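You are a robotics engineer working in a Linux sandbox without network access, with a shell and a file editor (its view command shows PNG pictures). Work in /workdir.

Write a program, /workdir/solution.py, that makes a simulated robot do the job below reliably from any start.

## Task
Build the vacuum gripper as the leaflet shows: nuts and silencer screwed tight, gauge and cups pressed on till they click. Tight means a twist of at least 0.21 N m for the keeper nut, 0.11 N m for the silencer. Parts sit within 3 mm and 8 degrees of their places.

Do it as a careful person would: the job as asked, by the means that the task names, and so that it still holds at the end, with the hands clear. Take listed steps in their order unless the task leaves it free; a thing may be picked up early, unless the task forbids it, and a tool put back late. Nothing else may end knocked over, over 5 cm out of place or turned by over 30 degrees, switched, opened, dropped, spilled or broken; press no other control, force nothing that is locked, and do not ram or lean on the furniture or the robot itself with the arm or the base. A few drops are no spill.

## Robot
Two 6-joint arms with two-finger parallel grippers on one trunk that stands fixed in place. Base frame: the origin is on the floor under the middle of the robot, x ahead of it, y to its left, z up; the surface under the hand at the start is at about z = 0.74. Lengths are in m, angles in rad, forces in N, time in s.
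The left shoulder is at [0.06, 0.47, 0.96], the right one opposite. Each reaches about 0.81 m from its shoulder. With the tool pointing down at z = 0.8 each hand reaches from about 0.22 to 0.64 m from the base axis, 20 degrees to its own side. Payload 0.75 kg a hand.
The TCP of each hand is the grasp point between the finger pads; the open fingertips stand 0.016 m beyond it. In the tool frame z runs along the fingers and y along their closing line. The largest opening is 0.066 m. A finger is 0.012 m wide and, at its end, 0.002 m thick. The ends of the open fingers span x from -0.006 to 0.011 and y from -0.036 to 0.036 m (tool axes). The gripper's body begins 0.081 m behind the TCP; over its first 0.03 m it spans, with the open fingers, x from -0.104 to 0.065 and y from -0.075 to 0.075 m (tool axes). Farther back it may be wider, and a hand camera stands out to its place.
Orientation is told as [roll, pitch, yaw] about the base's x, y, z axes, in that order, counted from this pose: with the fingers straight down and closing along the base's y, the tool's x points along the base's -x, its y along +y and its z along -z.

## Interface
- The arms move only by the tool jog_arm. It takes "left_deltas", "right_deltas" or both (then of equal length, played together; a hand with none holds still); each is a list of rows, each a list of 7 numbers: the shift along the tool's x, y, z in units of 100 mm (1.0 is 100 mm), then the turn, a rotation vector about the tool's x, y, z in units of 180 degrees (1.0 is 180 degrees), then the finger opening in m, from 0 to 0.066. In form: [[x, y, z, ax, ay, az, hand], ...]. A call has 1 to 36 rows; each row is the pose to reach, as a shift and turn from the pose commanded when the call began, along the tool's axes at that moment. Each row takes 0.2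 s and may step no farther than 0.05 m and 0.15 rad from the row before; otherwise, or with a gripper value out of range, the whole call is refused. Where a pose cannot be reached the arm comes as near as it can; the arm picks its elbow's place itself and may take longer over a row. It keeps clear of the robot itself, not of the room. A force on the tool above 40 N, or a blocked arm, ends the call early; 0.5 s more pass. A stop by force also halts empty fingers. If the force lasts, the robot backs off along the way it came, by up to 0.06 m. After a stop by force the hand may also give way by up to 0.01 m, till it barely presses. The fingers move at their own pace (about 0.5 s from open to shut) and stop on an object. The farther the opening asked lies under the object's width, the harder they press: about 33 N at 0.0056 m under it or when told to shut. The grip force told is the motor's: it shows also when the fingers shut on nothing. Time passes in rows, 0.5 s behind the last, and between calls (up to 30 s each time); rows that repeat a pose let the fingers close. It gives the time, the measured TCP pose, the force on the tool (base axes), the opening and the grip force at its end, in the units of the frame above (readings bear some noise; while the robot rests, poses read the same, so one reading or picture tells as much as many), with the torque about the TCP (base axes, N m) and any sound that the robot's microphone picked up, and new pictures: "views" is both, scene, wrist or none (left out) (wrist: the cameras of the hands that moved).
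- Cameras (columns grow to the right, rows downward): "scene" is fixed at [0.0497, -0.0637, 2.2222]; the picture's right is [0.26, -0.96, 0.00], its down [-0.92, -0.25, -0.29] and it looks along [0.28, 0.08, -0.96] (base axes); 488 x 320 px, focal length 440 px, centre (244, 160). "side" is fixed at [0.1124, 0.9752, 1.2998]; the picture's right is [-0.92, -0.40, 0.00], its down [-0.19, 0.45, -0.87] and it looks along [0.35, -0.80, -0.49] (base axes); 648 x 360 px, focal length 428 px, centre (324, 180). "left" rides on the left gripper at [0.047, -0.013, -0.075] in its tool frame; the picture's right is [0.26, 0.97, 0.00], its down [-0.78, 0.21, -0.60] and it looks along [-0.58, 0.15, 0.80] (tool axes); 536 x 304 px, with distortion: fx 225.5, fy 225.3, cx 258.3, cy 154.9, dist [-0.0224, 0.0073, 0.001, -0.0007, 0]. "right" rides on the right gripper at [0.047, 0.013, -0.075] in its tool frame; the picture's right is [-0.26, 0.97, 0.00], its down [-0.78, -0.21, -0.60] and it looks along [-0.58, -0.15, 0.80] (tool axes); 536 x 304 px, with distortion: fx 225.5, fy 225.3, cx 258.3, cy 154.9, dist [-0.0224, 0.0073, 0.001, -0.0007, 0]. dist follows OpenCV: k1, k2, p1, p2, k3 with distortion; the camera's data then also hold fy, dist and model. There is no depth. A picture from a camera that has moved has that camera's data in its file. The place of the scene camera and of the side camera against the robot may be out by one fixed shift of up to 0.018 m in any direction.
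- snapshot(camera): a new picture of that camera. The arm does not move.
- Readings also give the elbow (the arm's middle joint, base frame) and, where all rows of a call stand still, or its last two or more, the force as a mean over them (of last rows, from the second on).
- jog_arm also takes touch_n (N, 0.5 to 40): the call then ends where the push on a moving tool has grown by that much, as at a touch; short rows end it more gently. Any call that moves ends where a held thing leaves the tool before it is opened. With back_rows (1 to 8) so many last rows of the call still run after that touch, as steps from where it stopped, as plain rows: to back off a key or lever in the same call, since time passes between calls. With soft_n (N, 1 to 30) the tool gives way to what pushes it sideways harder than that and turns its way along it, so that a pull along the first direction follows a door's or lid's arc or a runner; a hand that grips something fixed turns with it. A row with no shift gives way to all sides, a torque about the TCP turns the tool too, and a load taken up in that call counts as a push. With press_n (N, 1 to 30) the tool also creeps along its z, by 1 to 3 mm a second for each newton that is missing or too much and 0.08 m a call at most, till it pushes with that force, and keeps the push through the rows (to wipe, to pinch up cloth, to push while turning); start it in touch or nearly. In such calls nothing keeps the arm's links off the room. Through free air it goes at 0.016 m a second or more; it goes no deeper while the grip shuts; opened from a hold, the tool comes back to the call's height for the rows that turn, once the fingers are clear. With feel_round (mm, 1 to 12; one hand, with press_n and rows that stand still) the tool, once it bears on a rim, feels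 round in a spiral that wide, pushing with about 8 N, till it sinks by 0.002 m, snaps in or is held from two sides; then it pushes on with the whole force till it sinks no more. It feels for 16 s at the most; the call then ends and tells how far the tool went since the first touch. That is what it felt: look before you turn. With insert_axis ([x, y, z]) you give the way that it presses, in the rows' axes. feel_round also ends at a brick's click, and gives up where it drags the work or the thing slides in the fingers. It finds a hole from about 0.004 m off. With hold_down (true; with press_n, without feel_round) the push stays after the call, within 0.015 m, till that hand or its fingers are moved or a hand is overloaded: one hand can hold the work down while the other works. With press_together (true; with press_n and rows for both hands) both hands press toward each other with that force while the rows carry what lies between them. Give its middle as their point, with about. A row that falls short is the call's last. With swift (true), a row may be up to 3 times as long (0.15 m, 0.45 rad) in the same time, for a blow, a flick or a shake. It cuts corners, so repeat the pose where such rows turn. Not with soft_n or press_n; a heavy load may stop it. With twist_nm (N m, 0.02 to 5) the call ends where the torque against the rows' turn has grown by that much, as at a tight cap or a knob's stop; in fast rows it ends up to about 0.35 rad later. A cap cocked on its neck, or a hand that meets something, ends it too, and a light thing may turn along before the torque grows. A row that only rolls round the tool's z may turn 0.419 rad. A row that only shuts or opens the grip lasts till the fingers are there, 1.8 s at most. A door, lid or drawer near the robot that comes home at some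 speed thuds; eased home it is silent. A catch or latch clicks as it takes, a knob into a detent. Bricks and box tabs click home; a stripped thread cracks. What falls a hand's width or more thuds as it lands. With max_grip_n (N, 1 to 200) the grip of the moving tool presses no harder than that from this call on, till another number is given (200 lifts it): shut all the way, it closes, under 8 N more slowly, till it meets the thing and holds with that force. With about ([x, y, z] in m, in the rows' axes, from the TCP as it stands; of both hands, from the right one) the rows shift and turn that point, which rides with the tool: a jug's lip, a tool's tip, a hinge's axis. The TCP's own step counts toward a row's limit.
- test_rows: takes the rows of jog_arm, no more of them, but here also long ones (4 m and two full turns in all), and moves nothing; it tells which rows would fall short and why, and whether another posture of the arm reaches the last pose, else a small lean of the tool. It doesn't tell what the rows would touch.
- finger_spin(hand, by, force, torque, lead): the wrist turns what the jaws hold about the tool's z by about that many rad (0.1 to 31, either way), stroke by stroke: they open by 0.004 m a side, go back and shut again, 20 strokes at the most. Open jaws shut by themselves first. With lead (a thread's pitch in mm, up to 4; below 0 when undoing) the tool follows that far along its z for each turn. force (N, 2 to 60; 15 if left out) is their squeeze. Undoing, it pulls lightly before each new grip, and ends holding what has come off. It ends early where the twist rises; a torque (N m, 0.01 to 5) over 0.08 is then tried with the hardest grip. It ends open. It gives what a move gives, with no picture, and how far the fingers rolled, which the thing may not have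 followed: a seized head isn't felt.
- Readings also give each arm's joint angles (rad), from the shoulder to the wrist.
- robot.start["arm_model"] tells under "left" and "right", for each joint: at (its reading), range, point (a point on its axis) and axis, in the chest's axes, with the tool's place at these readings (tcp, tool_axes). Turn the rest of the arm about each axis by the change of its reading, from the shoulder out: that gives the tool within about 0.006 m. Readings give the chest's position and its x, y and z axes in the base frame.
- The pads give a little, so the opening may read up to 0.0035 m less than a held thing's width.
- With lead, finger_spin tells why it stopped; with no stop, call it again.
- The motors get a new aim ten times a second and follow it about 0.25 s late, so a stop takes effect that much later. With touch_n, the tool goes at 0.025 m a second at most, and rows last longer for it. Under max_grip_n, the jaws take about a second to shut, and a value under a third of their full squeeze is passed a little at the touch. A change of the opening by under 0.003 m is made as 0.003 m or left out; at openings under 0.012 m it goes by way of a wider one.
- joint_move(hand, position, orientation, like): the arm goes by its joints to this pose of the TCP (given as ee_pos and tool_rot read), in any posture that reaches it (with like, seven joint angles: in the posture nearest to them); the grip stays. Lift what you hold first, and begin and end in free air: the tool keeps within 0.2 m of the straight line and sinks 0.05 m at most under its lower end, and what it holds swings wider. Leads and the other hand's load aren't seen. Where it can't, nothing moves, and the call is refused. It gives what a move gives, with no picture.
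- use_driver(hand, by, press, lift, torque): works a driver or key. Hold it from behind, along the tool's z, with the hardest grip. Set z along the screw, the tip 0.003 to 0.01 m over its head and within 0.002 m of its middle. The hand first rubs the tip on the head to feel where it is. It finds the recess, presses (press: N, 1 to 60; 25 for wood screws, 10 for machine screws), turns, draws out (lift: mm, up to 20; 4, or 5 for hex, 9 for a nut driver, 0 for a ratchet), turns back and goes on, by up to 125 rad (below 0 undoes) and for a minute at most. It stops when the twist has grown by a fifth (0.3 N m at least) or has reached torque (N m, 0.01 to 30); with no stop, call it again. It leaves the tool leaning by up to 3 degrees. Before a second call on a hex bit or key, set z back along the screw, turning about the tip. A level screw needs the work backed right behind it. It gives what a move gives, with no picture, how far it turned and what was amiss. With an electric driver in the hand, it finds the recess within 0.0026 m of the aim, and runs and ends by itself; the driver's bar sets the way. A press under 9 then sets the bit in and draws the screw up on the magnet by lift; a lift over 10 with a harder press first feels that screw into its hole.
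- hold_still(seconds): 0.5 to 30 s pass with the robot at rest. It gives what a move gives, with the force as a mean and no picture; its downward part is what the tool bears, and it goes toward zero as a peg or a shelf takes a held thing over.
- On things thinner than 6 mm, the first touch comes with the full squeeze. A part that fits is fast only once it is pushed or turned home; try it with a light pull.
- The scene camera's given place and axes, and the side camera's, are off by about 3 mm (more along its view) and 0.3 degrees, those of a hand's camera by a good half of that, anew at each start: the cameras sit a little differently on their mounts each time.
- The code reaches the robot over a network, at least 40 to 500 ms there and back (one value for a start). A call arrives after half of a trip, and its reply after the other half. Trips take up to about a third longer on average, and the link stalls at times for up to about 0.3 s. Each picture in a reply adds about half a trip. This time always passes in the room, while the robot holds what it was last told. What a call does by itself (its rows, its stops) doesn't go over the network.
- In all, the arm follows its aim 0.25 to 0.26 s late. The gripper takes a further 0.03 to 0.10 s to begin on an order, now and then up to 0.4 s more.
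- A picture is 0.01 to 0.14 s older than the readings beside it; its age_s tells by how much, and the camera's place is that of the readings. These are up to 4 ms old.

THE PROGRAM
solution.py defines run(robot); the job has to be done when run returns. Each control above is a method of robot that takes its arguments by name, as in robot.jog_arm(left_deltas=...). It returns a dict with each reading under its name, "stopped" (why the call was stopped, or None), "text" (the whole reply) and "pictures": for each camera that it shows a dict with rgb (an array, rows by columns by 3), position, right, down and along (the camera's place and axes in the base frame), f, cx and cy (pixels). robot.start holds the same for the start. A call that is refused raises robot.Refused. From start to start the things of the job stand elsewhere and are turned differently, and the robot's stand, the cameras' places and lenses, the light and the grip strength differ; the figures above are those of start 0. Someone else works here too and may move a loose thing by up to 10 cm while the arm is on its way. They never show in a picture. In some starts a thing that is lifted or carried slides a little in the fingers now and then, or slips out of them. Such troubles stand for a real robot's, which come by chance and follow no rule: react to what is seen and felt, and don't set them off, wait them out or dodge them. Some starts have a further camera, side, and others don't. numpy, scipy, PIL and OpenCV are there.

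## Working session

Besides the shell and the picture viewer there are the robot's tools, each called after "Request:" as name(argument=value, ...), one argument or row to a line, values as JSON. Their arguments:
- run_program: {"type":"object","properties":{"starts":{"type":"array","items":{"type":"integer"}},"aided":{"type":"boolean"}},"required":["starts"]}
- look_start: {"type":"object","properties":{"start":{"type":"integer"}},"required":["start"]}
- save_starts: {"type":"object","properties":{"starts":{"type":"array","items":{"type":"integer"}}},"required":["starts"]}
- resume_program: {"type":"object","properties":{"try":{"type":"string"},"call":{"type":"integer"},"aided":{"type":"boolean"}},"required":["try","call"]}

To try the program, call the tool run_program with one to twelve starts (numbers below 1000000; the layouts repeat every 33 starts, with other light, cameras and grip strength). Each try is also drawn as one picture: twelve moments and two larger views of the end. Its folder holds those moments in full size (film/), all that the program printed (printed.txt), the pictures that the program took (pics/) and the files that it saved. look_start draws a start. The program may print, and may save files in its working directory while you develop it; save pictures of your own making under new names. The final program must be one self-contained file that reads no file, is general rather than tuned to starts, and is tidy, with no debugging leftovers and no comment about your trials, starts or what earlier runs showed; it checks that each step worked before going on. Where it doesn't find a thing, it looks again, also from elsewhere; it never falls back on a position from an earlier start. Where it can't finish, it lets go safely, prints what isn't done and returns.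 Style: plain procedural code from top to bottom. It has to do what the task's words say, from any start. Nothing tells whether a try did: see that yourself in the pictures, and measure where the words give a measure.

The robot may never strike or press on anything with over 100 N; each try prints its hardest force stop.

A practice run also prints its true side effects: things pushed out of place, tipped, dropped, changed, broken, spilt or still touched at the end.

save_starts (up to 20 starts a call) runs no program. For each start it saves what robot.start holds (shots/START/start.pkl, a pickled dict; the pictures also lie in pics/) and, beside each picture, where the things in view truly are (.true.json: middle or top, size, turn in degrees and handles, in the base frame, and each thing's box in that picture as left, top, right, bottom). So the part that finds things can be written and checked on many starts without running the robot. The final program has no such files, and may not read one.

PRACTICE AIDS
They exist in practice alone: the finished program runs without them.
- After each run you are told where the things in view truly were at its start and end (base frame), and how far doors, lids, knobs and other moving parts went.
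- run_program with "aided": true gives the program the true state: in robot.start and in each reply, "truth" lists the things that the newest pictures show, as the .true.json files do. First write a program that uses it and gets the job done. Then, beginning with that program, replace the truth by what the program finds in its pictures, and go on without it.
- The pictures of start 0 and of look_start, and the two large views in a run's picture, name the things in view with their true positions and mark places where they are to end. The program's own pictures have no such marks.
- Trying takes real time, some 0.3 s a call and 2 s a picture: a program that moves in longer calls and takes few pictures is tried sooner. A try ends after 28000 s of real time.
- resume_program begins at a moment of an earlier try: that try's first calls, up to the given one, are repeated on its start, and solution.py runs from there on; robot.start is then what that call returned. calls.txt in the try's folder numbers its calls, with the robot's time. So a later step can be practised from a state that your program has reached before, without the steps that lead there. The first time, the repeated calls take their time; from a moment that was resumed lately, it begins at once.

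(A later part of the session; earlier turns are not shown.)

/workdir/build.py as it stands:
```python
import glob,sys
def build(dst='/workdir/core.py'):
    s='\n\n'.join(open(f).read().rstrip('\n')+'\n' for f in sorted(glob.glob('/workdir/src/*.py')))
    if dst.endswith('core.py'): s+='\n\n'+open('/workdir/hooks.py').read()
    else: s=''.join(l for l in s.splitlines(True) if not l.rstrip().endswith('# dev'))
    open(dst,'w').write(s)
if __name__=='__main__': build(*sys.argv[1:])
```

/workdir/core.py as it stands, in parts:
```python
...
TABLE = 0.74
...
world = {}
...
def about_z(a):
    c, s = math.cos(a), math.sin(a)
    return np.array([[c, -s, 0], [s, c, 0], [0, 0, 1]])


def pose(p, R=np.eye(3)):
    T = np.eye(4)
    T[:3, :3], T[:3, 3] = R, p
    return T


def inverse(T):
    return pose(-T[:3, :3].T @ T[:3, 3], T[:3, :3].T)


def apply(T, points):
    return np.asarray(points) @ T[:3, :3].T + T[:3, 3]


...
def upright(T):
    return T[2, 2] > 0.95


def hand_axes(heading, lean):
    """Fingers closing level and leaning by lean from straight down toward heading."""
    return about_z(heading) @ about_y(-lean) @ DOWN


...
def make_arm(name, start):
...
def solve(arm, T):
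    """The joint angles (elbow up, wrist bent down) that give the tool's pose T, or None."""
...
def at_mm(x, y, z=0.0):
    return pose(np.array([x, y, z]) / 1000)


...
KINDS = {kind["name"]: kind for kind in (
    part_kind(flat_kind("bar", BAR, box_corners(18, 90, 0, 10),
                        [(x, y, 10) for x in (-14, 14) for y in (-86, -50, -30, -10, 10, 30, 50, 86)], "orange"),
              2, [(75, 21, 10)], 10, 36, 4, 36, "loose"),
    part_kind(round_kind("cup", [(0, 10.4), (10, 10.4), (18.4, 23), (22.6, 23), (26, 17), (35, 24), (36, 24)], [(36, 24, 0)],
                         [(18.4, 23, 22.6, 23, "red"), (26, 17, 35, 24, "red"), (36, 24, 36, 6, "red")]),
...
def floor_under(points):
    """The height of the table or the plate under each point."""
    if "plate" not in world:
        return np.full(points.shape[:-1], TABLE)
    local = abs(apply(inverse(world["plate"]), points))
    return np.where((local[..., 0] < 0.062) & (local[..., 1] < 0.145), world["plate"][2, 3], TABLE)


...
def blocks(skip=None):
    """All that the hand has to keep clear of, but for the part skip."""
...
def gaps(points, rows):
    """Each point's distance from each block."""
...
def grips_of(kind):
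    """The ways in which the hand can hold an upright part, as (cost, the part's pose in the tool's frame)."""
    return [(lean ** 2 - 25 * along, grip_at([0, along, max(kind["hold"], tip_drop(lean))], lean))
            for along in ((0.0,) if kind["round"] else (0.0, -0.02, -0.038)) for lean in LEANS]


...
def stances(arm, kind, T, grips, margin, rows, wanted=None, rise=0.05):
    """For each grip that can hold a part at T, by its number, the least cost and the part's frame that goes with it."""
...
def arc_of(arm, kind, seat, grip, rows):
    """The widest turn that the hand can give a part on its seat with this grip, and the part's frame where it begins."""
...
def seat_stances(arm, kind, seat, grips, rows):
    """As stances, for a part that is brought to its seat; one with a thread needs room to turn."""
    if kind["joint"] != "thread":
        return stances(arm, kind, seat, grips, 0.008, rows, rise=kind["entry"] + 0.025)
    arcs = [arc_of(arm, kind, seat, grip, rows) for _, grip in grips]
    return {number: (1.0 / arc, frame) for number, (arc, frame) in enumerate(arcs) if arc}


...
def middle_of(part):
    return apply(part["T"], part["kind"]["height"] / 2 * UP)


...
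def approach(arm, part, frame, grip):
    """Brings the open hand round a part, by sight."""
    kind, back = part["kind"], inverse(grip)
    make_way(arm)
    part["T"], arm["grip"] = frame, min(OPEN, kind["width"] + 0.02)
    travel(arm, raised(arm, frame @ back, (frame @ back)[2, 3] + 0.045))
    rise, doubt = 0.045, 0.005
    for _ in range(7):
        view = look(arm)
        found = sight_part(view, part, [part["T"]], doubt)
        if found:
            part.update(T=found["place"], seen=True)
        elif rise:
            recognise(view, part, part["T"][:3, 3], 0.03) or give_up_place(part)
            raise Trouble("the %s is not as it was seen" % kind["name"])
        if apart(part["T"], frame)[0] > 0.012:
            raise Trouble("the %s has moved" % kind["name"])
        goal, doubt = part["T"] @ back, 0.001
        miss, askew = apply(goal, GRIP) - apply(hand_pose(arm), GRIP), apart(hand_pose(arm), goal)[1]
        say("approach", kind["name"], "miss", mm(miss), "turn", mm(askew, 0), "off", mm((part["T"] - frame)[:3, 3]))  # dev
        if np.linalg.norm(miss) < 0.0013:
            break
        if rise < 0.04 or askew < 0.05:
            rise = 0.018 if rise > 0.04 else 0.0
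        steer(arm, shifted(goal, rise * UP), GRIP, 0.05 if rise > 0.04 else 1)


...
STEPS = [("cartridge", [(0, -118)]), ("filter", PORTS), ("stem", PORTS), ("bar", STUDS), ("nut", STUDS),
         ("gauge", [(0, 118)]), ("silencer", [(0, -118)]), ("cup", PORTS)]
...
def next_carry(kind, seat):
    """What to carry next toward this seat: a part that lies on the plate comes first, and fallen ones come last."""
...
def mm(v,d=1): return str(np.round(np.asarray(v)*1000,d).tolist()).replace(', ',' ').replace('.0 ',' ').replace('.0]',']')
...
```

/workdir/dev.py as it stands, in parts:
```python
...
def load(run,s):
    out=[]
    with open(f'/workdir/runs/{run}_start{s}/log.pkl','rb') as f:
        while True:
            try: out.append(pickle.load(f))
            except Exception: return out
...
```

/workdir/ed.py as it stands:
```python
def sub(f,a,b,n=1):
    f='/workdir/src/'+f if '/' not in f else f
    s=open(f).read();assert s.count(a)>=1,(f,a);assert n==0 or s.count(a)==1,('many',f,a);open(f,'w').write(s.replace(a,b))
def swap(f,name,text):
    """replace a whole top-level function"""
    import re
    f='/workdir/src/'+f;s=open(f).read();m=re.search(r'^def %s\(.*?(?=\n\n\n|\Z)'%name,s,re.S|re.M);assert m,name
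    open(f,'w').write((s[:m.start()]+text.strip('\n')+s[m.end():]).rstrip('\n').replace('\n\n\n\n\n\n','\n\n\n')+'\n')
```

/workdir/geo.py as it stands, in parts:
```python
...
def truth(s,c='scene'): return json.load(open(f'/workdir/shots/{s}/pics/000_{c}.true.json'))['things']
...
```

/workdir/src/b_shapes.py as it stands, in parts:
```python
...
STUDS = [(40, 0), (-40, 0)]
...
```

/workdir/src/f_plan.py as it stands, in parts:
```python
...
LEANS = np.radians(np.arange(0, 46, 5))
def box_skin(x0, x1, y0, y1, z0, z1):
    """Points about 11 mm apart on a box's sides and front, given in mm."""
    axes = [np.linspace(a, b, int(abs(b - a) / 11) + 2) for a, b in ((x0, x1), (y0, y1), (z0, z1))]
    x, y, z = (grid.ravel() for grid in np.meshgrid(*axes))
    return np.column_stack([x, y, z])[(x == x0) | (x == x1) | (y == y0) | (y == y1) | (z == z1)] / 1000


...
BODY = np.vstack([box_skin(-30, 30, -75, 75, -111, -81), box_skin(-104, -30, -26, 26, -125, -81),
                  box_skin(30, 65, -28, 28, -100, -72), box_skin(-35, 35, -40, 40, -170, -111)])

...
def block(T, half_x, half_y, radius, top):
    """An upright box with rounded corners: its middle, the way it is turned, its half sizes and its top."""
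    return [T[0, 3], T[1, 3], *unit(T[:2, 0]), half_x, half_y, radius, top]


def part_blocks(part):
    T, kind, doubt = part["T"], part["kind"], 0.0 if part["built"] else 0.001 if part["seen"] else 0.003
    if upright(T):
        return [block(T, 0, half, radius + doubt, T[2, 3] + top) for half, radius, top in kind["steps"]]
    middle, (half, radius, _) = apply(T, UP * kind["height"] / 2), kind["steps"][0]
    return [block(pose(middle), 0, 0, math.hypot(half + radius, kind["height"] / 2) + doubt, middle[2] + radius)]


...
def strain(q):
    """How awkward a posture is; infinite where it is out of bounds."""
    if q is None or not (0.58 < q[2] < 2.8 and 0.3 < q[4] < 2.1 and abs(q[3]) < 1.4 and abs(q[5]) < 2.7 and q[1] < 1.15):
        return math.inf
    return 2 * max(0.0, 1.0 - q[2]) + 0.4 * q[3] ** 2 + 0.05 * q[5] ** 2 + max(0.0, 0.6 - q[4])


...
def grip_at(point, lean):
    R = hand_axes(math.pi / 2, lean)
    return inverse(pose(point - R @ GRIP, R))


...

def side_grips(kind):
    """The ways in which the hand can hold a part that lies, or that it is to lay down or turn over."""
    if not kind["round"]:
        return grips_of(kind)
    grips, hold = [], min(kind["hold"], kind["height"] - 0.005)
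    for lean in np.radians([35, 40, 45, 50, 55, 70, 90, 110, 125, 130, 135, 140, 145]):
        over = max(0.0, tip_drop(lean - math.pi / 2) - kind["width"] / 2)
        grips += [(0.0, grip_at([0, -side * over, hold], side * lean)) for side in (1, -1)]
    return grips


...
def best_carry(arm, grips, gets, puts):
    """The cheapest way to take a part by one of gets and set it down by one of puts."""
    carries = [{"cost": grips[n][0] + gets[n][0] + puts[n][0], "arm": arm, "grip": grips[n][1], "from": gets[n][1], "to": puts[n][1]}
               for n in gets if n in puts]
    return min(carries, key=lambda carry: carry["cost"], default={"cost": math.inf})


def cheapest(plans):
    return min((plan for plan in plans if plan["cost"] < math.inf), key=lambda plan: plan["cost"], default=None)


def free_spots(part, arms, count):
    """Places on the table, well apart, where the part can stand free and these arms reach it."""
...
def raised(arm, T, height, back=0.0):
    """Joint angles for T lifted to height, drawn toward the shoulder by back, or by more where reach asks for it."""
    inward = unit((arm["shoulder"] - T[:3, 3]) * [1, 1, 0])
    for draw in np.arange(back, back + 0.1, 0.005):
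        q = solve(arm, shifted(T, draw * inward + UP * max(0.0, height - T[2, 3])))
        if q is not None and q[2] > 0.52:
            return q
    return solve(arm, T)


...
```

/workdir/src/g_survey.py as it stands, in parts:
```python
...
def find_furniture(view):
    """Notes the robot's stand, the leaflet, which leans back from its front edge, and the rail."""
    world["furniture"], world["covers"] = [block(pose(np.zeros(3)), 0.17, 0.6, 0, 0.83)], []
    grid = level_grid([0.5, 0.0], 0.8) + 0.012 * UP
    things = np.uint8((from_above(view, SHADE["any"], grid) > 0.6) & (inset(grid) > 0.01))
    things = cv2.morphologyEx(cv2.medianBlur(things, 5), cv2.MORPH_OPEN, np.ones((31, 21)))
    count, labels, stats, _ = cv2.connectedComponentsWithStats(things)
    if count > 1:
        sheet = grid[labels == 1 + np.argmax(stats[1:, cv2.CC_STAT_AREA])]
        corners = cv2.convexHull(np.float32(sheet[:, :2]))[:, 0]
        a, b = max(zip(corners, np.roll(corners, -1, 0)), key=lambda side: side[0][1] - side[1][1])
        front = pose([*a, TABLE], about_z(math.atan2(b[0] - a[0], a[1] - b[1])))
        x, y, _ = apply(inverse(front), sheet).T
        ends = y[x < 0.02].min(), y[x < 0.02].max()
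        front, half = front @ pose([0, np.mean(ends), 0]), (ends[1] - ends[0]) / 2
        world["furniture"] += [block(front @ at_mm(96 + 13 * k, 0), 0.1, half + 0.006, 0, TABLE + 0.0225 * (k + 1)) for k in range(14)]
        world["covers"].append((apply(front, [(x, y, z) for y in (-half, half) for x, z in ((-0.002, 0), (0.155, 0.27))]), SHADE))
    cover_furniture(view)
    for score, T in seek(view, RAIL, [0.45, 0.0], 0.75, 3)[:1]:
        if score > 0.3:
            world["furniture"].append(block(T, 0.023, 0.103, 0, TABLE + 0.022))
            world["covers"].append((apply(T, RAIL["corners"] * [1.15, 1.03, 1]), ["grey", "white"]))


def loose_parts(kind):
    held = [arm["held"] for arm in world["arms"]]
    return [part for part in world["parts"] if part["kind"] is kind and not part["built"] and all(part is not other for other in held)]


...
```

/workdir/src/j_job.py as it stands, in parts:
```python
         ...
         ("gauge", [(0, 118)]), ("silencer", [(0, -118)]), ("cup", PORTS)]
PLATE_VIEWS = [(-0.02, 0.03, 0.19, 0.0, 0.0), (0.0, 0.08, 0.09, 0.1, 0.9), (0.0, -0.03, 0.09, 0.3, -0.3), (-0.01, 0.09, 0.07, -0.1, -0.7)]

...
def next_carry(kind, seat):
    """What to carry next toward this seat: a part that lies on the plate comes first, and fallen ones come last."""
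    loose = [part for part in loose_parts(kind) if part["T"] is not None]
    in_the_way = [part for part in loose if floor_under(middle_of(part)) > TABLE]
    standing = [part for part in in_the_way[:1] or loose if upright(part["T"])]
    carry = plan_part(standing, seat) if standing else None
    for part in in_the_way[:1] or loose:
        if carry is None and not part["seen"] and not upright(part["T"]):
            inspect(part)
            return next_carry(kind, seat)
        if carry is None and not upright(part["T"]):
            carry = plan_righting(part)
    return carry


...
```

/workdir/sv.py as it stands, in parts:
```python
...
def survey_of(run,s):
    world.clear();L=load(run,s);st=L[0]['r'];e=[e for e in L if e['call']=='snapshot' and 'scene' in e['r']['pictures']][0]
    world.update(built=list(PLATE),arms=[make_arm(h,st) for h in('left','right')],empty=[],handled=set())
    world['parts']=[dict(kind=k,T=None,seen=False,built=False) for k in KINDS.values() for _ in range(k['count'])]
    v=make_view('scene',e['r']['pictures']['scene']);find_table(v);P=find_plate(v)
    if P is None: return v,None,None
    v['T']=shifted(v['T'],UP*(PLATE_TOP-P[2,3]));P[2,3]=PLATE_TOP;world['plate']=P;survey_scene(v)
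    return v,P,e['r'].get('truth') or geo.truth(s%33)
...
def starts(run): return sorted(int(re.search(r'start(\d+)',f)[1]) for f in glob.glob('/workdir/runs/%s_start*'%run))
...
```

View /workdir/v/a.png

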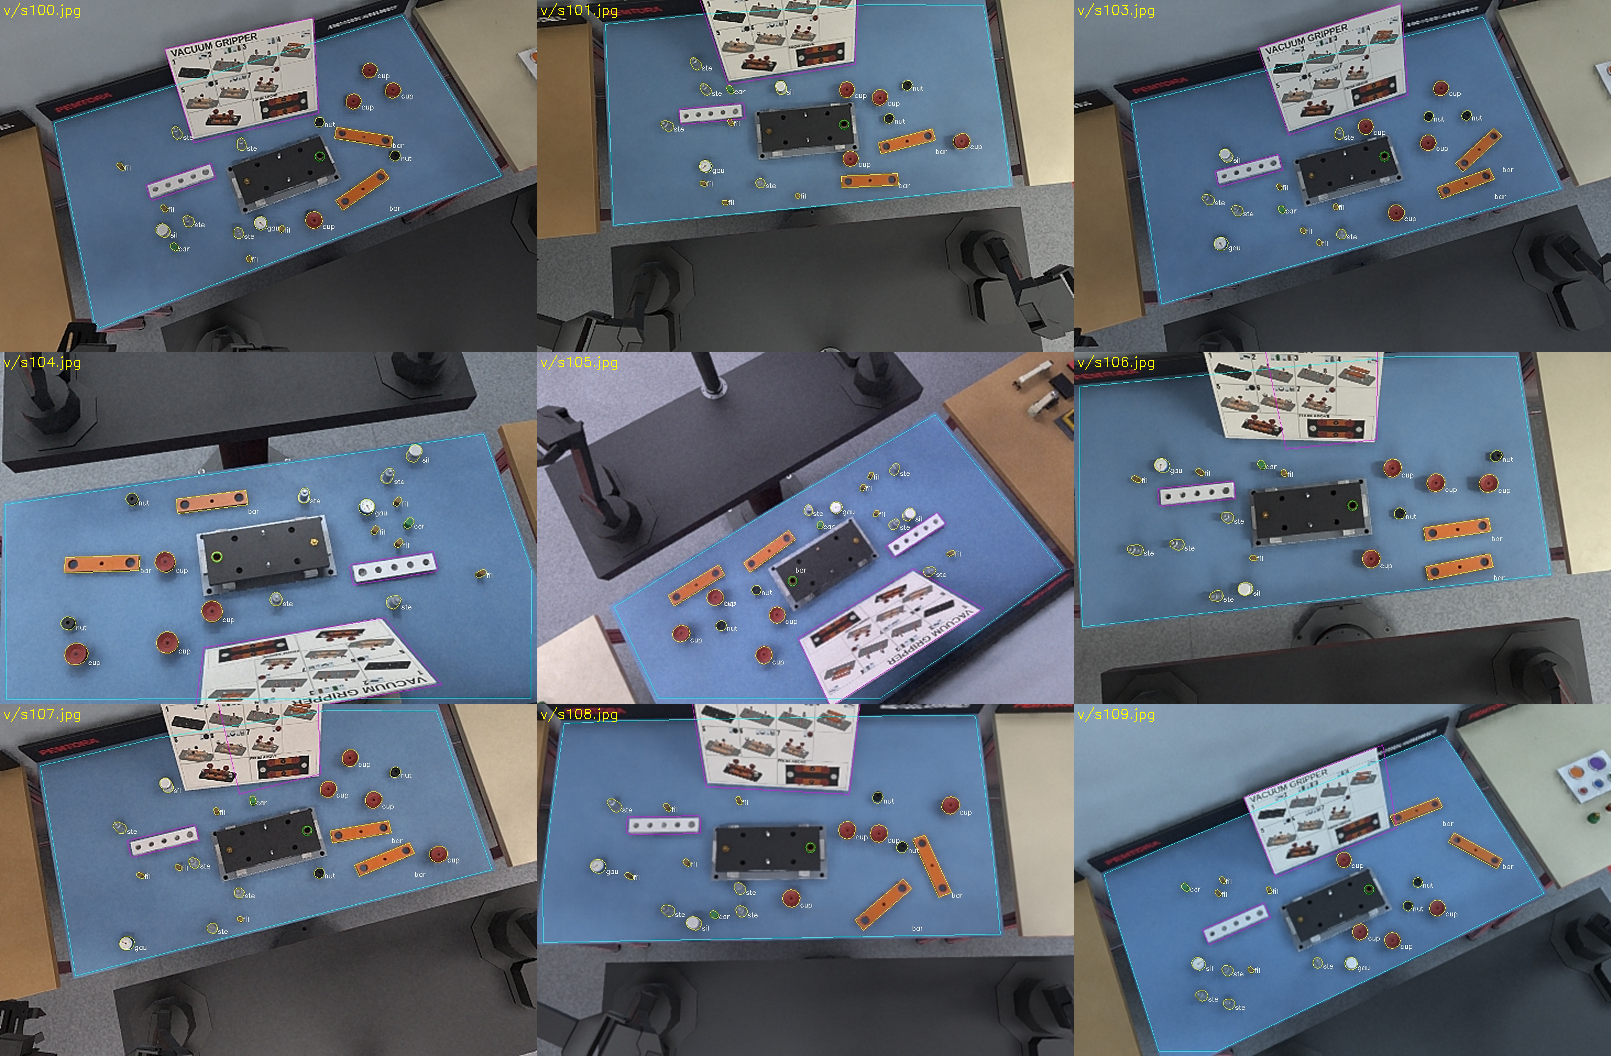

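```bash
cd /workdir; python - <<'E'
from ed import *
sub('g_survey.py','''        corners = cv2.convexHull(np.float32(sheet[:, :2]))[:, 0]
        a, b = max(zip(corners, np.roll(corners, -1, 0)), key=lambda side: side[0][1] - side[1][1])
        front = pose([*a, TABLE], about_z(math.atan2(b[0] - a[0], a[1] - b[1])))
        x, y, _ = apply(inverse(front), sheet).T
        ends = y[x < 0.02].min(), y[x < 0.02].max()
        front, half = front @ pose([0, np.mean(ends), 0]), (ends[1] - ends[0]) / 2
''','''        edge = np.array([sheet[sheet[:, 1] == y][0] for y in np.unique(sheet[:, 1])])
        lines = [(about_z(a), x) for a in np.arange(-0.7, 0.7, 0.01) for x in (edge @ about_z(a))[::5, 0]]
        R, x = max(lines, key=lambda line: np.exp(-((edge @ line[0][:, 0] - line[1]) / 0.004) ** 2).sum())
        along = (edge @ R)[abs(edge @ R[:, 0] - x) < 0.008, 1]
        front, half = pose(R @ [x, (along.min() + along.max()) / 2, TABLE], R), np.ptp(along) / 2 + 0.002
''')
E
python build.py; python - <<'E'
from sv import *
for s in range(99,110):
    v,P,tr=survey_of('020',s);c=world['covers'][0][0];print(s,mm(c[[0,2]][:,:2]-P[:2,3],0),mm(np.linalg.norm(c[0]-c[2]),0),end=' | ')
E
cat > pl.py <<'E'
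"""offline plan check: whole job on truth/scene positions"""
from sv import *
def plan_all(verbose=False):
    out=[];make=0
    for name,places in STEPS:
        kind=KINDS[name]
        for xy in places:
            seat=world['plate']@at_mm(*xy,kind['seat']);t=time.time()
            for hop in range(4):
                for p in loose_parts(kind): p['seen']=p['seen'] or (p['T'] is not None and not upright(p['T']))
                c=next_carry(kind,seat)
                if c is None: out.append('NOPLAN:%s%s'%(name,xy));break
                lean=round(math.degrees(math.acos(-c['grip'][2,2])))
                if verbose: print(name,xy,c['arm']['name'],c['final'],'%.1f'%c['cost'],lean,mm(c['from'][:2,3],0),mm(c['to'][:2,3],0),'%.1fs'%(time.time()-t))
                if c['cost']>6: out.append('%s:c%.0f'%(name,c['cost']))
                if c['final']:
                    c['part'].update(T=seat,built=True)
                    if kind['joint']=='thread': out.append('%s%.1f/%d'%(name[:3],arc_of(c['arm'],kind,seat,c['grip'],blocks(c['part']))[0],lean))
                    break
                c['part'].update(T=c['to'],seen=True);make+=1
            else: out.append('LOOP:'+name)
            if c is None or not c['final']:
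                L=[p for p in loose_parts(kind)];L[0].update(T=seat,built=True)
    return 'hops %d'%make,*out
if __name__=='__main__':
 for run in sys.argv[1].split(','):
  for s in list(map(int,sys.argv[2:])) or starts(run):
    t=time.time();survey_of(run,s);print(s,*plan_all(len(sys.argv)==3),'%.0fs'%(time.time()-t),flush=True)
E
echo; python pl.py 020
```

```text
99 [[211 -168] [194 256]] 424.0 | 100 [[165 -192] [204 232]] 426.0 | 101 [[212 -181] [187 242]] 425.0 | 102 [[208 -157] [195 270]] 427.0 | 103 [[203 -267] [177 157]] 425.0 | 104 [[202 -178] [197 252]] 430.0 | 105 [[157 -197] [170 230]] 427.0 | 106 [[180 -166] [231 221]] 391.0 | 107 [[171 -172] [221 212]] 388.0 | 108 [[182 -236] [211 188]] 425.0 | 109 [[174 -311] [183 134]] 445.0 | 
99 hops 5 nut2.4/15 nut1.0/35 sil1.0/25 NOPLAN:cup(-40, -70) 19s
100 hops 3 nut3.8/0 NOPLAN:nut(-40, 0) sil1.4/15 13s
101 hops 1 nut1.4/35 nut1.7/15 silencer:c7 sil3.8/0 cup:c9 8s
102 hops 2 nut1.0/30 nut2.1/15 sil3.8/0 6s
103 hops 1 NOPLAN:stem(-40, -70) nut1.4/35 nut1.7/15 sil3.8/5 NOPLAN:cup(-40, -70) 9s
104 hops 1 NOPLAN:stem(-40, -70) nut1.4/30 nut2.1/15 sil3.8/0 7s
105 hops 1 nut1.7/35 nut2.1/10 sil3.8/0 10s
106 hops 4 nut1.4/35 nut1.0/35 sil1.7/25 15s
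107 hops 3 nut2.8/15 nut1.0/35 sil0.9/35 9s
108 hops 4 nut3.8/0 nut3.8/0 sil3.8/0 11s
109 hops 1 NOPLAN:bar(-40, 0) nut3.8/15 nut1.9/35 sil2.8/10 NOPLAN:cup(-40, -70) 6s
```

```bash
cd /workdir; python - <<'E'
from ed import *
sub('/workdir/pl.py',"if c is None: out.append('NOPLAN:%s%s'%(name,xy));break","if c is None: out.append('NOPLAN:%s%s'%(name,xy)+why(kind,seat));break")
sub('/workdir/pl.py',"def plan_all(",'''def why(kind,seat):
    G=grips_of(kind);s=' puts%s'%[len(seat_stances(a,kind,seat,G,blocks())) for a in world['arms']]
    for p in loose_parts(kind):
        if p['T'] is None: s+=' lost';continue
        R=blocks(p);g=gaps(middle_of(p)[None]*[1,1,0]+[0,0,0.745],R)[0];k=np.argsort(g)[1:3]
        s+=' at%s gets%s free%s near%s'%(mm(p['T'][:2,3],0),[len(stances(a,kind,p['T'],G,0.02,R)) for a in world['arms']],[len(stances(a,kind,p['T'],G,0.02,R[:1])) for a in world['arms']],[(round(1000*g[i]),round(1000*(R[i,7]-TABLE))) for i in k])
    return s
def plan_all(''')
E
python pl.py 020 99 100 103 104 109
```

```text
99 hops 5 nut2.4/15 nut1.0/35 sil1.0/25 NOPLAN:cup(-40, -70) puts[9, 7] at[603 88] gets[0, 0] free[5, 0] near[(36, 32), (55, 47)] 13s
100 hops 3 nut3.8/0 NOPLAN:nut(-40, 0) puts[10, 0] at[614 -31] gets[0, 0] free[0, 2] near[(42, 22), (43, 32)] sil1.4/15 8s
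103 hops 1 NOPLAN:stem(-40, -70) puts[5, 10] at[610 1] gets[0, 0] free[0, 0] near[(44, 32), (60, 22)] nut1.4/35 nut1.7/15 sil3.8/5 NOPLAN:cup(-40, -70) puts[5, 10] at[604 -87] gets[0, 0] free[0, 5] near[(38, 32), (57, 47)] 7s
104 hops 1 NOPLAN:stem(-40, -70) puts[5, 10] at[601 4] gets[0, 0] free[1, 1] near[(33, 32), (52, 47)] nut1.4/30 nut2.1/15 sil3.8/0 7s
109 hops 1 NOPLAN:bar(-40, 0) puts[30, 1] at[668 -236] gets[0, 0] free[0, 0] near[(81, 68), (81, 45)] nut3.8/15 nut1.9/35 sil2.8/10 NOPLAN:cup(-40, -70) puts[10, 4] at[603 71] gets[0, 0] free[5, 0] near[(45, 22), (51, 32)] 7s
```

```bash
cd /workdir; python - <<'E'
from sv import *
st=geo.load(0);A=[make_arm(h,st) for h in('left','right')];a=A[0];print(a['range'].round(3).tolist())
for lim,q2 in((1.15,0.58),(1.23,0.45)):
  for z in(0.755,0.775):
    o=[]
    for lean in range(0,75,5):
        best=0
        for R in np.arange(0.5,0.82,0.002):
            M=hand_axes(0,math.radians(lean));q=solve(a,pose(np.array([0.06+R,0.47,z])-M@GRIP,M))
            if q is not None and q[1]<lim and q[2]>q2: best=R,q
        o.append('%d:%.0f(%.2f)'%(lean,1000*best[0],best[1][4]))
    print(lim,z,*o)
PX={0:.486,1:.491,2:.489,3:.487,4:.485,5:.487,6:.482,7:.539,8:.476,9:.496,10:.471}
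for s in range(33):
    o=[]
    for t in geo.truth(s):
        R=min(np.linalg.norm(np.array(t['centre'][:2])-b['shoulder'][:2]) for b in A)
        if R>0.64: o.append('%s%s%.0f'%(NAMES[t['name']][:3],mm(t['centre'][:2],0),1000*R))
    if o: print(s,*o)
E
```

```text
[[-3.054, 3.054], [-1.815, 1.222], [0.035, 3.107], [-3.054, 3.054], [-1.833, 2.199], [-3.054, 3.054]]
1.15 0.755 0:588(1.35) 5:606(1.26) 10:622(1.15) 15:640(1.06) 20:656(0.96) 25:670(0.84) 30:684(0.73) 35:696(0.61) 40:706(0.48) 45:714(0.35) 50:720(0.21) 55:724(0.08) 60:724(0.07) 65:720(0.23) 70:714(0.39)
1.15 0.775 0:590(1.40) 5:608(1.31) 10:626(1.22) 15:644(1.13) 20:660(1.02) 25:676(0.92) 30:690(0.80) 35:702(0.67) 40:714(0.56) 45:722(0.42) 50:730(0.29) 55:734(0.15) 60:736(0.00) 65:734(0.15) 70:730(0.30)
1.23 0.755 0:596(1.42) 5:614(1.33) 10:632(1.24) 15:648(1.13) 20:666(1.04) 25:680(0.92) 30:694(0.80) 35:708(0.69) 40:720(0.57) 45:728(0.43) 50:736(0.30) 55:740(0.16) 60:742(0.01) 65:742(0.13) 70:738(0.28)
1.23 0.775 0:598(1.48) 5:616(1.39) 10:634(1.30) 15:650(1.18) 20:668(1.09) 25:684(0.99) 30:698(0.86) 35:712(0.75) 40:724(0.63) 45:734(0.50) 50:744(0.38) 55:750(0.24) 60:752(0.09) 65:754(0.05) 70:752(0.20)
0 cup[600 92]659
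1 ste[733 423]675 cup[722 -254]696 cup[631 -153]653 nut[606 -22]706
2 ste[744 342]696
3 fil[597 78]665 cup[694 -201]689
4 ste[609 -5]719 cup[603 -95]660
5 ste[601 8]711
6 ste[690 265]663
7 fil[648 108]690 car[679 168]689
8 car[623 114]666 cup[599 -118]644 cup[680 -209]673
9 cup[539 -25]654 nut[648 -119]685
10 fil[721 443]662 bar[682 -250]660 car[749 560]695 cup[615 58]691
11 car[573 -36]672
13 ste[589 24]692
14 fil[609 70]679 fil[624 111]669
15 fil[605 126]644 ste[601 -48]686 cup[645 -210]640
16 cup[732 -370]679
17 cup[676 -169]686
18 ste[739 375]686 cup[741 -312]699 cup[650 -208]646
20 ste[627 151]651 fil[608 -6]718
21 cup[545 -34]652
22 ste[558 55]648 cup[575 -64]656
24 cup[600 -42]689
25 fil[623 103]672 fil[636 -101]684 cup[764 -298]725
26 fil[695 292]659 ste[615 129]651 cup[723 -420]665 cup[602 -111]650 nut[717 -245]694
27 fil[711 530]654 ste[694 354]645 cup[655 -230]642
28 cup[595 -77]664
29 cup[691 -362]640
30 cup[592 40]684 cup[650 -192]652
31 ste[553 7]676
32 ste[636 178]646 ste[630 93]683 cup[615 22]713
```

```bash
cd /workdir; python - <<'E'
from ed import *
f='f_plan.py'
sub(f,'''box_skin(30, 65, -28, 28, -100, -72), box_skin''','''box_skin(30, 59, -28, 28, -81, -69), box_skin(30, 65, -28, 28, -105, -81), box_skin''')
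sub(f,'0.58 < q[2] < 2.8 and 0.3 < q[4] < 2.1 and abs(q[3]) < 1.4 and abs(q[5]) < 2.7 and q[1] < 1.15','0.48 < q[2] < 2.8 and 0.3 < q[4] < 2.1 and abs(q[3]) < 1.4 and abs(q[5]) < 2.7 and q[1] < 1.195')
sub(f,'return 2 * max(0.0, 1.0 - q[2]) +','return 2 * max(0.0, 1.0 - q[2]) + 12 * max(0.0, 0.62 - q[2], q[1] - 1.13) +')
sub(f,'q[2] > 0.52:','q[2] > 0.46:')
sub(f,'''def side_grips(''','''def top_grips(kind):
    """Grips by the very top of a part, which will do to fetch it from where the hand cannot come lower."""
    return [(1.0 + lean ** 2, grip_at([0, 0, min(kind["height"], 0.04) + 0.004], lean)) for lean in LEANS if kind["round"]]


def side_grips(''')
swap(f,'plan_part','''
def least_cost(grips, options):
    return min((cost + grips[n][0] for n, (cost, _) in options.items()), default=math.inf)


def plan_part(loose, seat):
    """Of these upright parts, the one that is best brought to seat, and its first carry: to the seat, or to a place on the way."""
    kind, arms = loose[0]["kind"], world["arms"]
    grips, plans = grips_of(kind) + top_grips(kind), []
    puts = [seat_stances(arm, kind, seat, grips_of(kind), blocks(loose[0] if len(loose) == 1 else None)) for arm in arms]
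    gets = [[stances(arm, kind, part["T"], grips, 0.02, blocks(part)) for arm in arms] for part in loose]
    for part, own in zip(loose, gets):
        plans += [dict(best_carry(arm, grips, get, put), part=part, final=True) for arm, get, put in zip(arms, own, puts)]
    if min(plan["cost"] for plan in plans) > 3.0:
        pairs = [(least_cost(grips, get) + least_cost(grips, put), k, i, j)
                 for k, own in enumerate(gets) for i, get in enumerate(own) for j, put in enumerate(puts)]
        for cost, k, i, j in sorted(pairs)[:2]:
            part, rows = loose[k], blocks(loose[k])
            for spot in free_spots(part, [arms[i], arms[j]], 8 if kind["round"] else 24) if cost < math.inf else ():
                second = best_carry(arms[j], grips, stances(arms[j], kind, spot, grips, 0.02, rows, puts[j]), puts[j])
                if second["cost"] < math.inf:
                    first = best_carry(arms[i], grips, gets[k][i], stances(arms[i], kind, spot, grips, 0.012, rows, gets[k][i]))
                    plans.append(dict(first, cost=first["cost"] + second["cost"] + 1.0, part=part, final=False))
    return cheapest(plans)


def reach_cost(kind, T, rows):
    """The cost of the easiest way to take an upright part."""
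    grips = grips_of(kind) + top_grips(kind)
    return min(least_cost(grips, stances(arm, kind, T, grips, 0.02, rows)) for arm in world["arms"])


def plan_aside(part, later):
    """A carry that takes an upright part to a free place, where it is within easy reach also past the blocks later."""
    kind, rows = part["kind"], blocks(part)
    grips, plans = grips_of(kind) + top_grips(kind), []
    for arm in world["arms"]:
        gets = stances(arm, kind, part["T"], grips, 0.02, rows)
        for spot in free_spots(part, [arm], 6) if gets else ():
            carry = best_carry(arm, grips, gets, stances(arm, kind, spot, grips, 0.012, rows, gets))
            if np.linalg.norm((spot - part["T"])[:2, 3]) > 0.05 and carry["cost"] < math.inf:
                plans.append(dict(carry, cost=carry["cost"] + reach_cost(kind, spot, np.vstack([rows, later])), part=part, final=False))
    return cheapest(plans)


def plan_ahead():
    """A carry that fetches a part from behind the plate, where what is to be built would bar the way to it."""
    later, fixed = [], blocks()[:8 + len(world["furniture"]) - 1]
    for name, places in STEPS:
        kind = KINDS[name]
        later += [row for x, y in places for row in part_blocks({"kind": kind, "T": world["plate"] @ at_mm(x, y, kind["seat"]), "built": True})]
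        for part in loose_parts(kind):
            if part["T"] is not None and upright(part["T"]) and not part.get("checked") and floor_under(middle_of(part)) == TABLE:
                cost = reach_cost(kind, part["T"], np.vstack([fixed, later]))
                carry = plan_aside(part, later) if cost > 3.5 and cost > reach_cost(kind, part["T"], fixed) + 1 else None
                if carry:
                    return carry
    return None
''')
sub(f,' and not part.get("checked")','')
sub(f,'blocks()[:8 + len(world["furniture"]) - 1]','fixed_blocks()')
swap(f,'blocks','''
def fixed_blocks():
    """The table, the plate and the furniture."""
    plate = world["plate"]
    rows = [block(plate, 2, 2, 0, TABLE - 0.002), block(plate, 0.062, 0.145, 0, plate[2, 3]), block(plate, 0.081, 0.167, 0, TABLE + 0.032),
            block(plate @ at_mm(0, -118), 0, 0, 0.0125, plate[2, 3] + 0.0055), block(plate @ at_mm(0, 118), 0, 0, 0.008, plate[2, 3] + 0.013)]
    return rows + [block(plate @ at_mm(x, y), 0, 0, 0.005, plate[2, 3] + 0.021) for x, y in STUDS] + world["furniture"]


def blocks(skip=None):
    """All that the hand has to keep clear of, but for the part skip."""
    return np.array(fixed_blocks() + [row for part in world["parts"] if part is not skip and part["T"] is not None for row in part_blocks(part)])
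''')
sub(f,'reach_cost(kind, part["T"], fixed)','reach_cost(kind, part["T"], np.array(fixed))')
sub(f,'np.vstack([fixed, later])','np.array(fixed + later)')
s=open('src/j_job.py').read();i=s.index('STEPS =');j=s.index('PLATE_VIEWS');open('src/j_job.py','w').write(s[:i]+s[j:]);open('src/b_shapes.py','a').write(s[i:j])
sub('j_job.py','''    carry = plan_part(standing, seat) if standing else None
''','''    carry = None if in_the_way else plan_ahead()
    if carry is None and standing:
        carry = plan_part(standing, seat)
''')
sub('/workdir/pl.py','range(4):','range(7):')
sub('/workdir/pl.py',"make+=1","make+=1;out+=['early:'+c['part']['kind']['name']]*(c['part']['kind'] is not kind)")
E
python build.py; python pl.py 020 99 100 101 102 103 104 > /tmp/a & python pl.py 020 105 106 107 108 109 > /tmp/b; wait; cat /tmp/a /tmp/b
```

```text
99 hops 4 early:cup nut2.4/15 nut1.0/35 sil1.0/25 44s
100 hops 4 nut3.8/0 nut:c7 nut3.8/0 sil1.4/15 31s
101 hops 2 nut1.4/35 nut1.7/15 sil3.8/0 46s
102 hops 2 nut1.0/30 nut2.1/15 sil3.8/0 19s
103 hops 3 early:stem early:cup nut1.4/35 nut1.7/15 sil3.8/5 25s
104 hops 2 early:stem nut1.4/30 nut2.1/15 sil3.8/0 17s
105 hops 1 nut1.7/35 nut2.1/10 sil3.8/0 35s
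106 hops 4 nut1.4/35 nut1.0/35 sil1.7/25 25s
107 hops 2 nut2.8/15 nut1.0/35 sil0.9/35 25s
108 hops 4 nut3.8/0 nut3.8/0 sil3.8/0 30s
109 hops 2 early:cup bar:c7 NOPLAN:bar(-40, 0) puts[28, 2] at[668 -236] gets[0, 0] free[0, 0] near[(81, 68), (81, 45)] nut3.8/15 nut1.9/35 sil2.8/10 47s
```

```bash
cd /workdir && ls && wc -l src/*.py && cat build.py hooks.py dev.py smoke.sh ed.py
```

```text
__pycache__
build.py
bundle.py
cal1.py
cal2.py
cal3.py
cal4.py
cal5.py
cal6.py
cal7.py
col1.py
col2.py
colours.pkl
core.py
dev.py
dev1.py
ds.py
ed.py
ev.py
exp.py
fake.py
geo.py
hooks.py
kin.py
mont.py
obs.py
peek.py
pics
pl.py
plates.pkl
plot.py
runs
sh.py
shots
smoke.sh
solution.py
src
start0
sv.py
up.py
v
vis.py
xlib.py
  180 src/a_base.py
  140 src/b_shapes.py
  210 src/c_edges.py
   99 src/ca_colour.py
  123 src/d_motion.py
  106 src/e_calibrate.py
  330 src/f_plan.py
  203 src/g_survey.py
  148 src/h_handle.py
  211 src/i_fit.py
  146 src/j_job.py
 1896 total
import glob,sys
def build(dst='/workdir/core.py'):
    s='\n\n'.join(open(f).read().rstrip('\n')+'\n' for f in sorted(glob.glob('/workdir/src/*.py')))
    if dst.endswith('core.py'): s+='\n\n'+open('/workdir/hooks.py').read()
    else: s=''.join(l for l in s.splitlines(True) if not l.rstrip().endswith('# dev'))
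    open(dst,'w').write(s)
if __name__=='__main__': build(*sys.argv[1:])
# development hooks
NAMES={'bronze filter':'filter','cup stem':'stem','keeper bar':'bar','ejector cartridge':'cartridge','bellows cup':'cup','keeper nut':'nut'}
import time
LOG=[];T0=time.time();SHOW=[True]
def say(*a):
    if not LOG: LOG.append(open('notes.txt','w'))
    print('%4.0f/%.0f #%d'%(world['reply']['time_s'] if 'reply' in world else 0,time.time()-T0,getattr(world.get('robot'),'n',0)),*a,file=LOG[0]);LOG[0].flush()
def mm(v,d=1): return str(np.round(np.asarray(v)*1000,d).tolist()).replace(', ',' ').replace('.0 ',' ').replace('.0]',']')
def fs(f): return 'none' if not f else 'm%.2f n%.0f s%.0f'%(f['match'],f['count'],f['surprise'])
def change(A,B): return mm(B[:3,3]-A[:3,3])+mm(turn_vector(B[:3,:3]@A[:3,:3].T),0)
def draw(view,items,scale=2,others=(),gamma=0.7):
    im=(255*(view['rgb'].clip(0,255)/255)**gamma).astype(np.uint8)[...,::-1]
    im=cv2.resize(im,None,fx=scale,fy=scale,interpolation=cv2.INTER_CUBIC)
    for model,T in items:
        for u,v in (pixels(view,visible_edges(view,model,T,others)[0])+0.5)*scale-0.5:
            cv2.circle(im,(int(round(u*16)),int(round(v*16))),10,(0,255,255),-1,cv2.LINE_AA,4)
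    return im
def show(view,items,name):
    if SHOW[0]: cv2.imwrite('%04d_%s.jpg'%(world['robot'].n,name),draw(view,items),[1,80])
def truth_of(name,p):
    r=getattr(world['robot'],'last',{});T=[t for t in r.get('truth') or [] if NAMES.get(t['name'],t['name'].split()[-1])==name]
    if not T: return ''
    t=min(T,key=lambda t:np.linalg.norm(np.array(t['centre'][:2])-p[:2]));return 'TRUE %s foot %s tilt %s yaw %s'%(mm(t['centre'][:2]),mm(t['foot_top_z'][0]),t['tilt'],t['yaw'])
def forces(arm):
    r=world['reply'];n=arm['name'];return 'F',np.round(r.get(n+'_mean force') or r[n+'_force'],0).tolist(),'M',r[n+'_ft_torque'],'op',mm(arm['opening']),r['stopped'] or '',*[l for l in r['text'].split('\n') if any(w in l.lower() for w in('sound','click','crack','thud','heard','reach'))]
"""development helpers: logging robot, setup"""
from core import *
import core,pickle,time
class Logged:
    def __init__(s,robot): s.r=robot;s.start=robot.start;s.Refused=robot.Refused;s.f=open('log.pkl','wb');s.n=0;s.tag='';s.put('start',{},robot.start)
    def put(s,name,kw,r):
        st={a['name']:{k:np.copy(a[k]) for k in('command','way','offsets','mount')} for a in world.get('arms',[])}
        pickle.dump(dict(n=s.n,call=name,kw=kw,r=r,tag=s.tag,arms=st,plate=world.get('plate')),s.f);s.f.flush();s.n+=1
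    def __getattr__(s,name):
        def call(**kw):
            r=getattr(s.r,name)(**kw);s.put(name,kw,r);s.last=r;return r
        return call
def load(run,s):
    out=[]
    with open(f'/workdir/runs/{run}_start{s}/log.pkl','rb') as f:
        while True:
            try: out.append(pickle.load(f))
            except Exception: return out
PARK=np.array([-1.2,-0.45,2.0,0,1.59,0.0])
def setup(robot,guess):
    R=Logged(robot);world.update(robot=R,arms=[make_arm(h,robot.start) for h in('left','right')],sightings=[],errors=np.zeros(28),doubt=np.diag(DOUBT**2),built=list(PLATE))
    world['plate guess']=np.array([*guess,PLATE_TOP]);world['plate']=pose(world['plate guess'])
    return R,*world['arms']
def okq(a,T,q4=0.35):
    q=solve(a,T)
    return q if q is not None and q[2]>0.6 and q[4]>q4 and abs(q[3])<1.5 and abs(q[5])<2.6 and q[2]<2.9 else None
def head(a,p): return math.atan2(*(p-a['shoulder'])[1::-1])
def aim(a,p,lean0=0.0,dh=0.0):
    for lean in np.arange(lean0,0.9,0.05):
        T=pose(p,hand_axes(head(a,p)+dh,lean))
        if okq(a,T) is not None and okq(a,shifted(T,UP*0.05),0.3) is not None: return T
def goto(a,T,high=0.93,**kw):
    cur=hand_pose(a);c=[]
    for U in(cur,T):
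        for z in(high,high-0.02,high-0.04):
            q=okq(a,shifted(U,UP*max(0,z-U[2,3])),0.15)
            if q is not None: c.append(q);break
    return move(a,c+[solve(a,T)],**kw)
def park(a):
    q=okq(a,shifted(hand_pose(a),UP*max(0,0.95-hand_pose(a)[2,3])),0.1)
    move(a,([q] if q is not None else [])+[PARK],speed=0.2)
def learn(a):
    c=world['plate'][:3,3];s=a['side']
    for d,h,lean,dh in [((-0.02,0.03*s),0.19,0.0,0),((0.0,0.08*s),0.09,0.1,0.9*s),((0,-0.03*s),0.09,0.3,-0.3*s),((-0.01,0.09*s),0.07,-0.1,-0.7*s)]:
        p=c+[*d,h]
        for back in np.arange(0,0.2,0.02):
            pp=p+back*unit((a['shoulder']-p)*[1,1,0]);T=aim(a,pp,lean,dh)
            if T is not None and T[2,2]<-0.9: break
        goto(a,T,0.88);f=sight_plate(look(a),tries=6)
        0 and print(a['name'],f and (round(f['match'],2),round(f['count']),round(f['surprise'],1)),(a['offsets']*1000).round(),(world['plate'][:3,3]*1000).round(1))
GUESS={330:(0.486,0.1),351:(0.48,0.0),282:(0.387,0.0)}
def guess_of(robot): return GUESS[min(GUESS,key=lambda k:abs(k-1000*robot.start['left_ee_pos'][0]))]
#!/bin/bash
cd /workdir && python build.py && mkdir -p /tmp/sm && cd /tmp/sm && rm -f * && python -c "
import sys;sys.path.insert(0,'/workdir')
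import fake,solution
solution.run(fake.Fake(${1:-0}))"
def sub(f,a,b,n=1):
    f='/workdir/src/'+f if '/' not in f else f
    s=open(f).read();assert s.count(a)>=1,(f,a);assert n==0 or s.count(a)==1,('many',f,a);open(f,'w').write(s.replace(a,b))
def swap(f,name,text):
    """replace a whole top-level function"""
    import re
    f='/workdir/src/'+f;s=open(f).read();m=re.search(r'^def %s\(.*?(?=\n\n\n|\Z)'%name,s,re.S|re.M);assert m,name
    open(f,'w').write((s[:m.start()]+text.strip('\n')+s[m.end():]).rstrip('\n').replace('\n\n\n\n\n\n','\n\n\n')+'\n')
```

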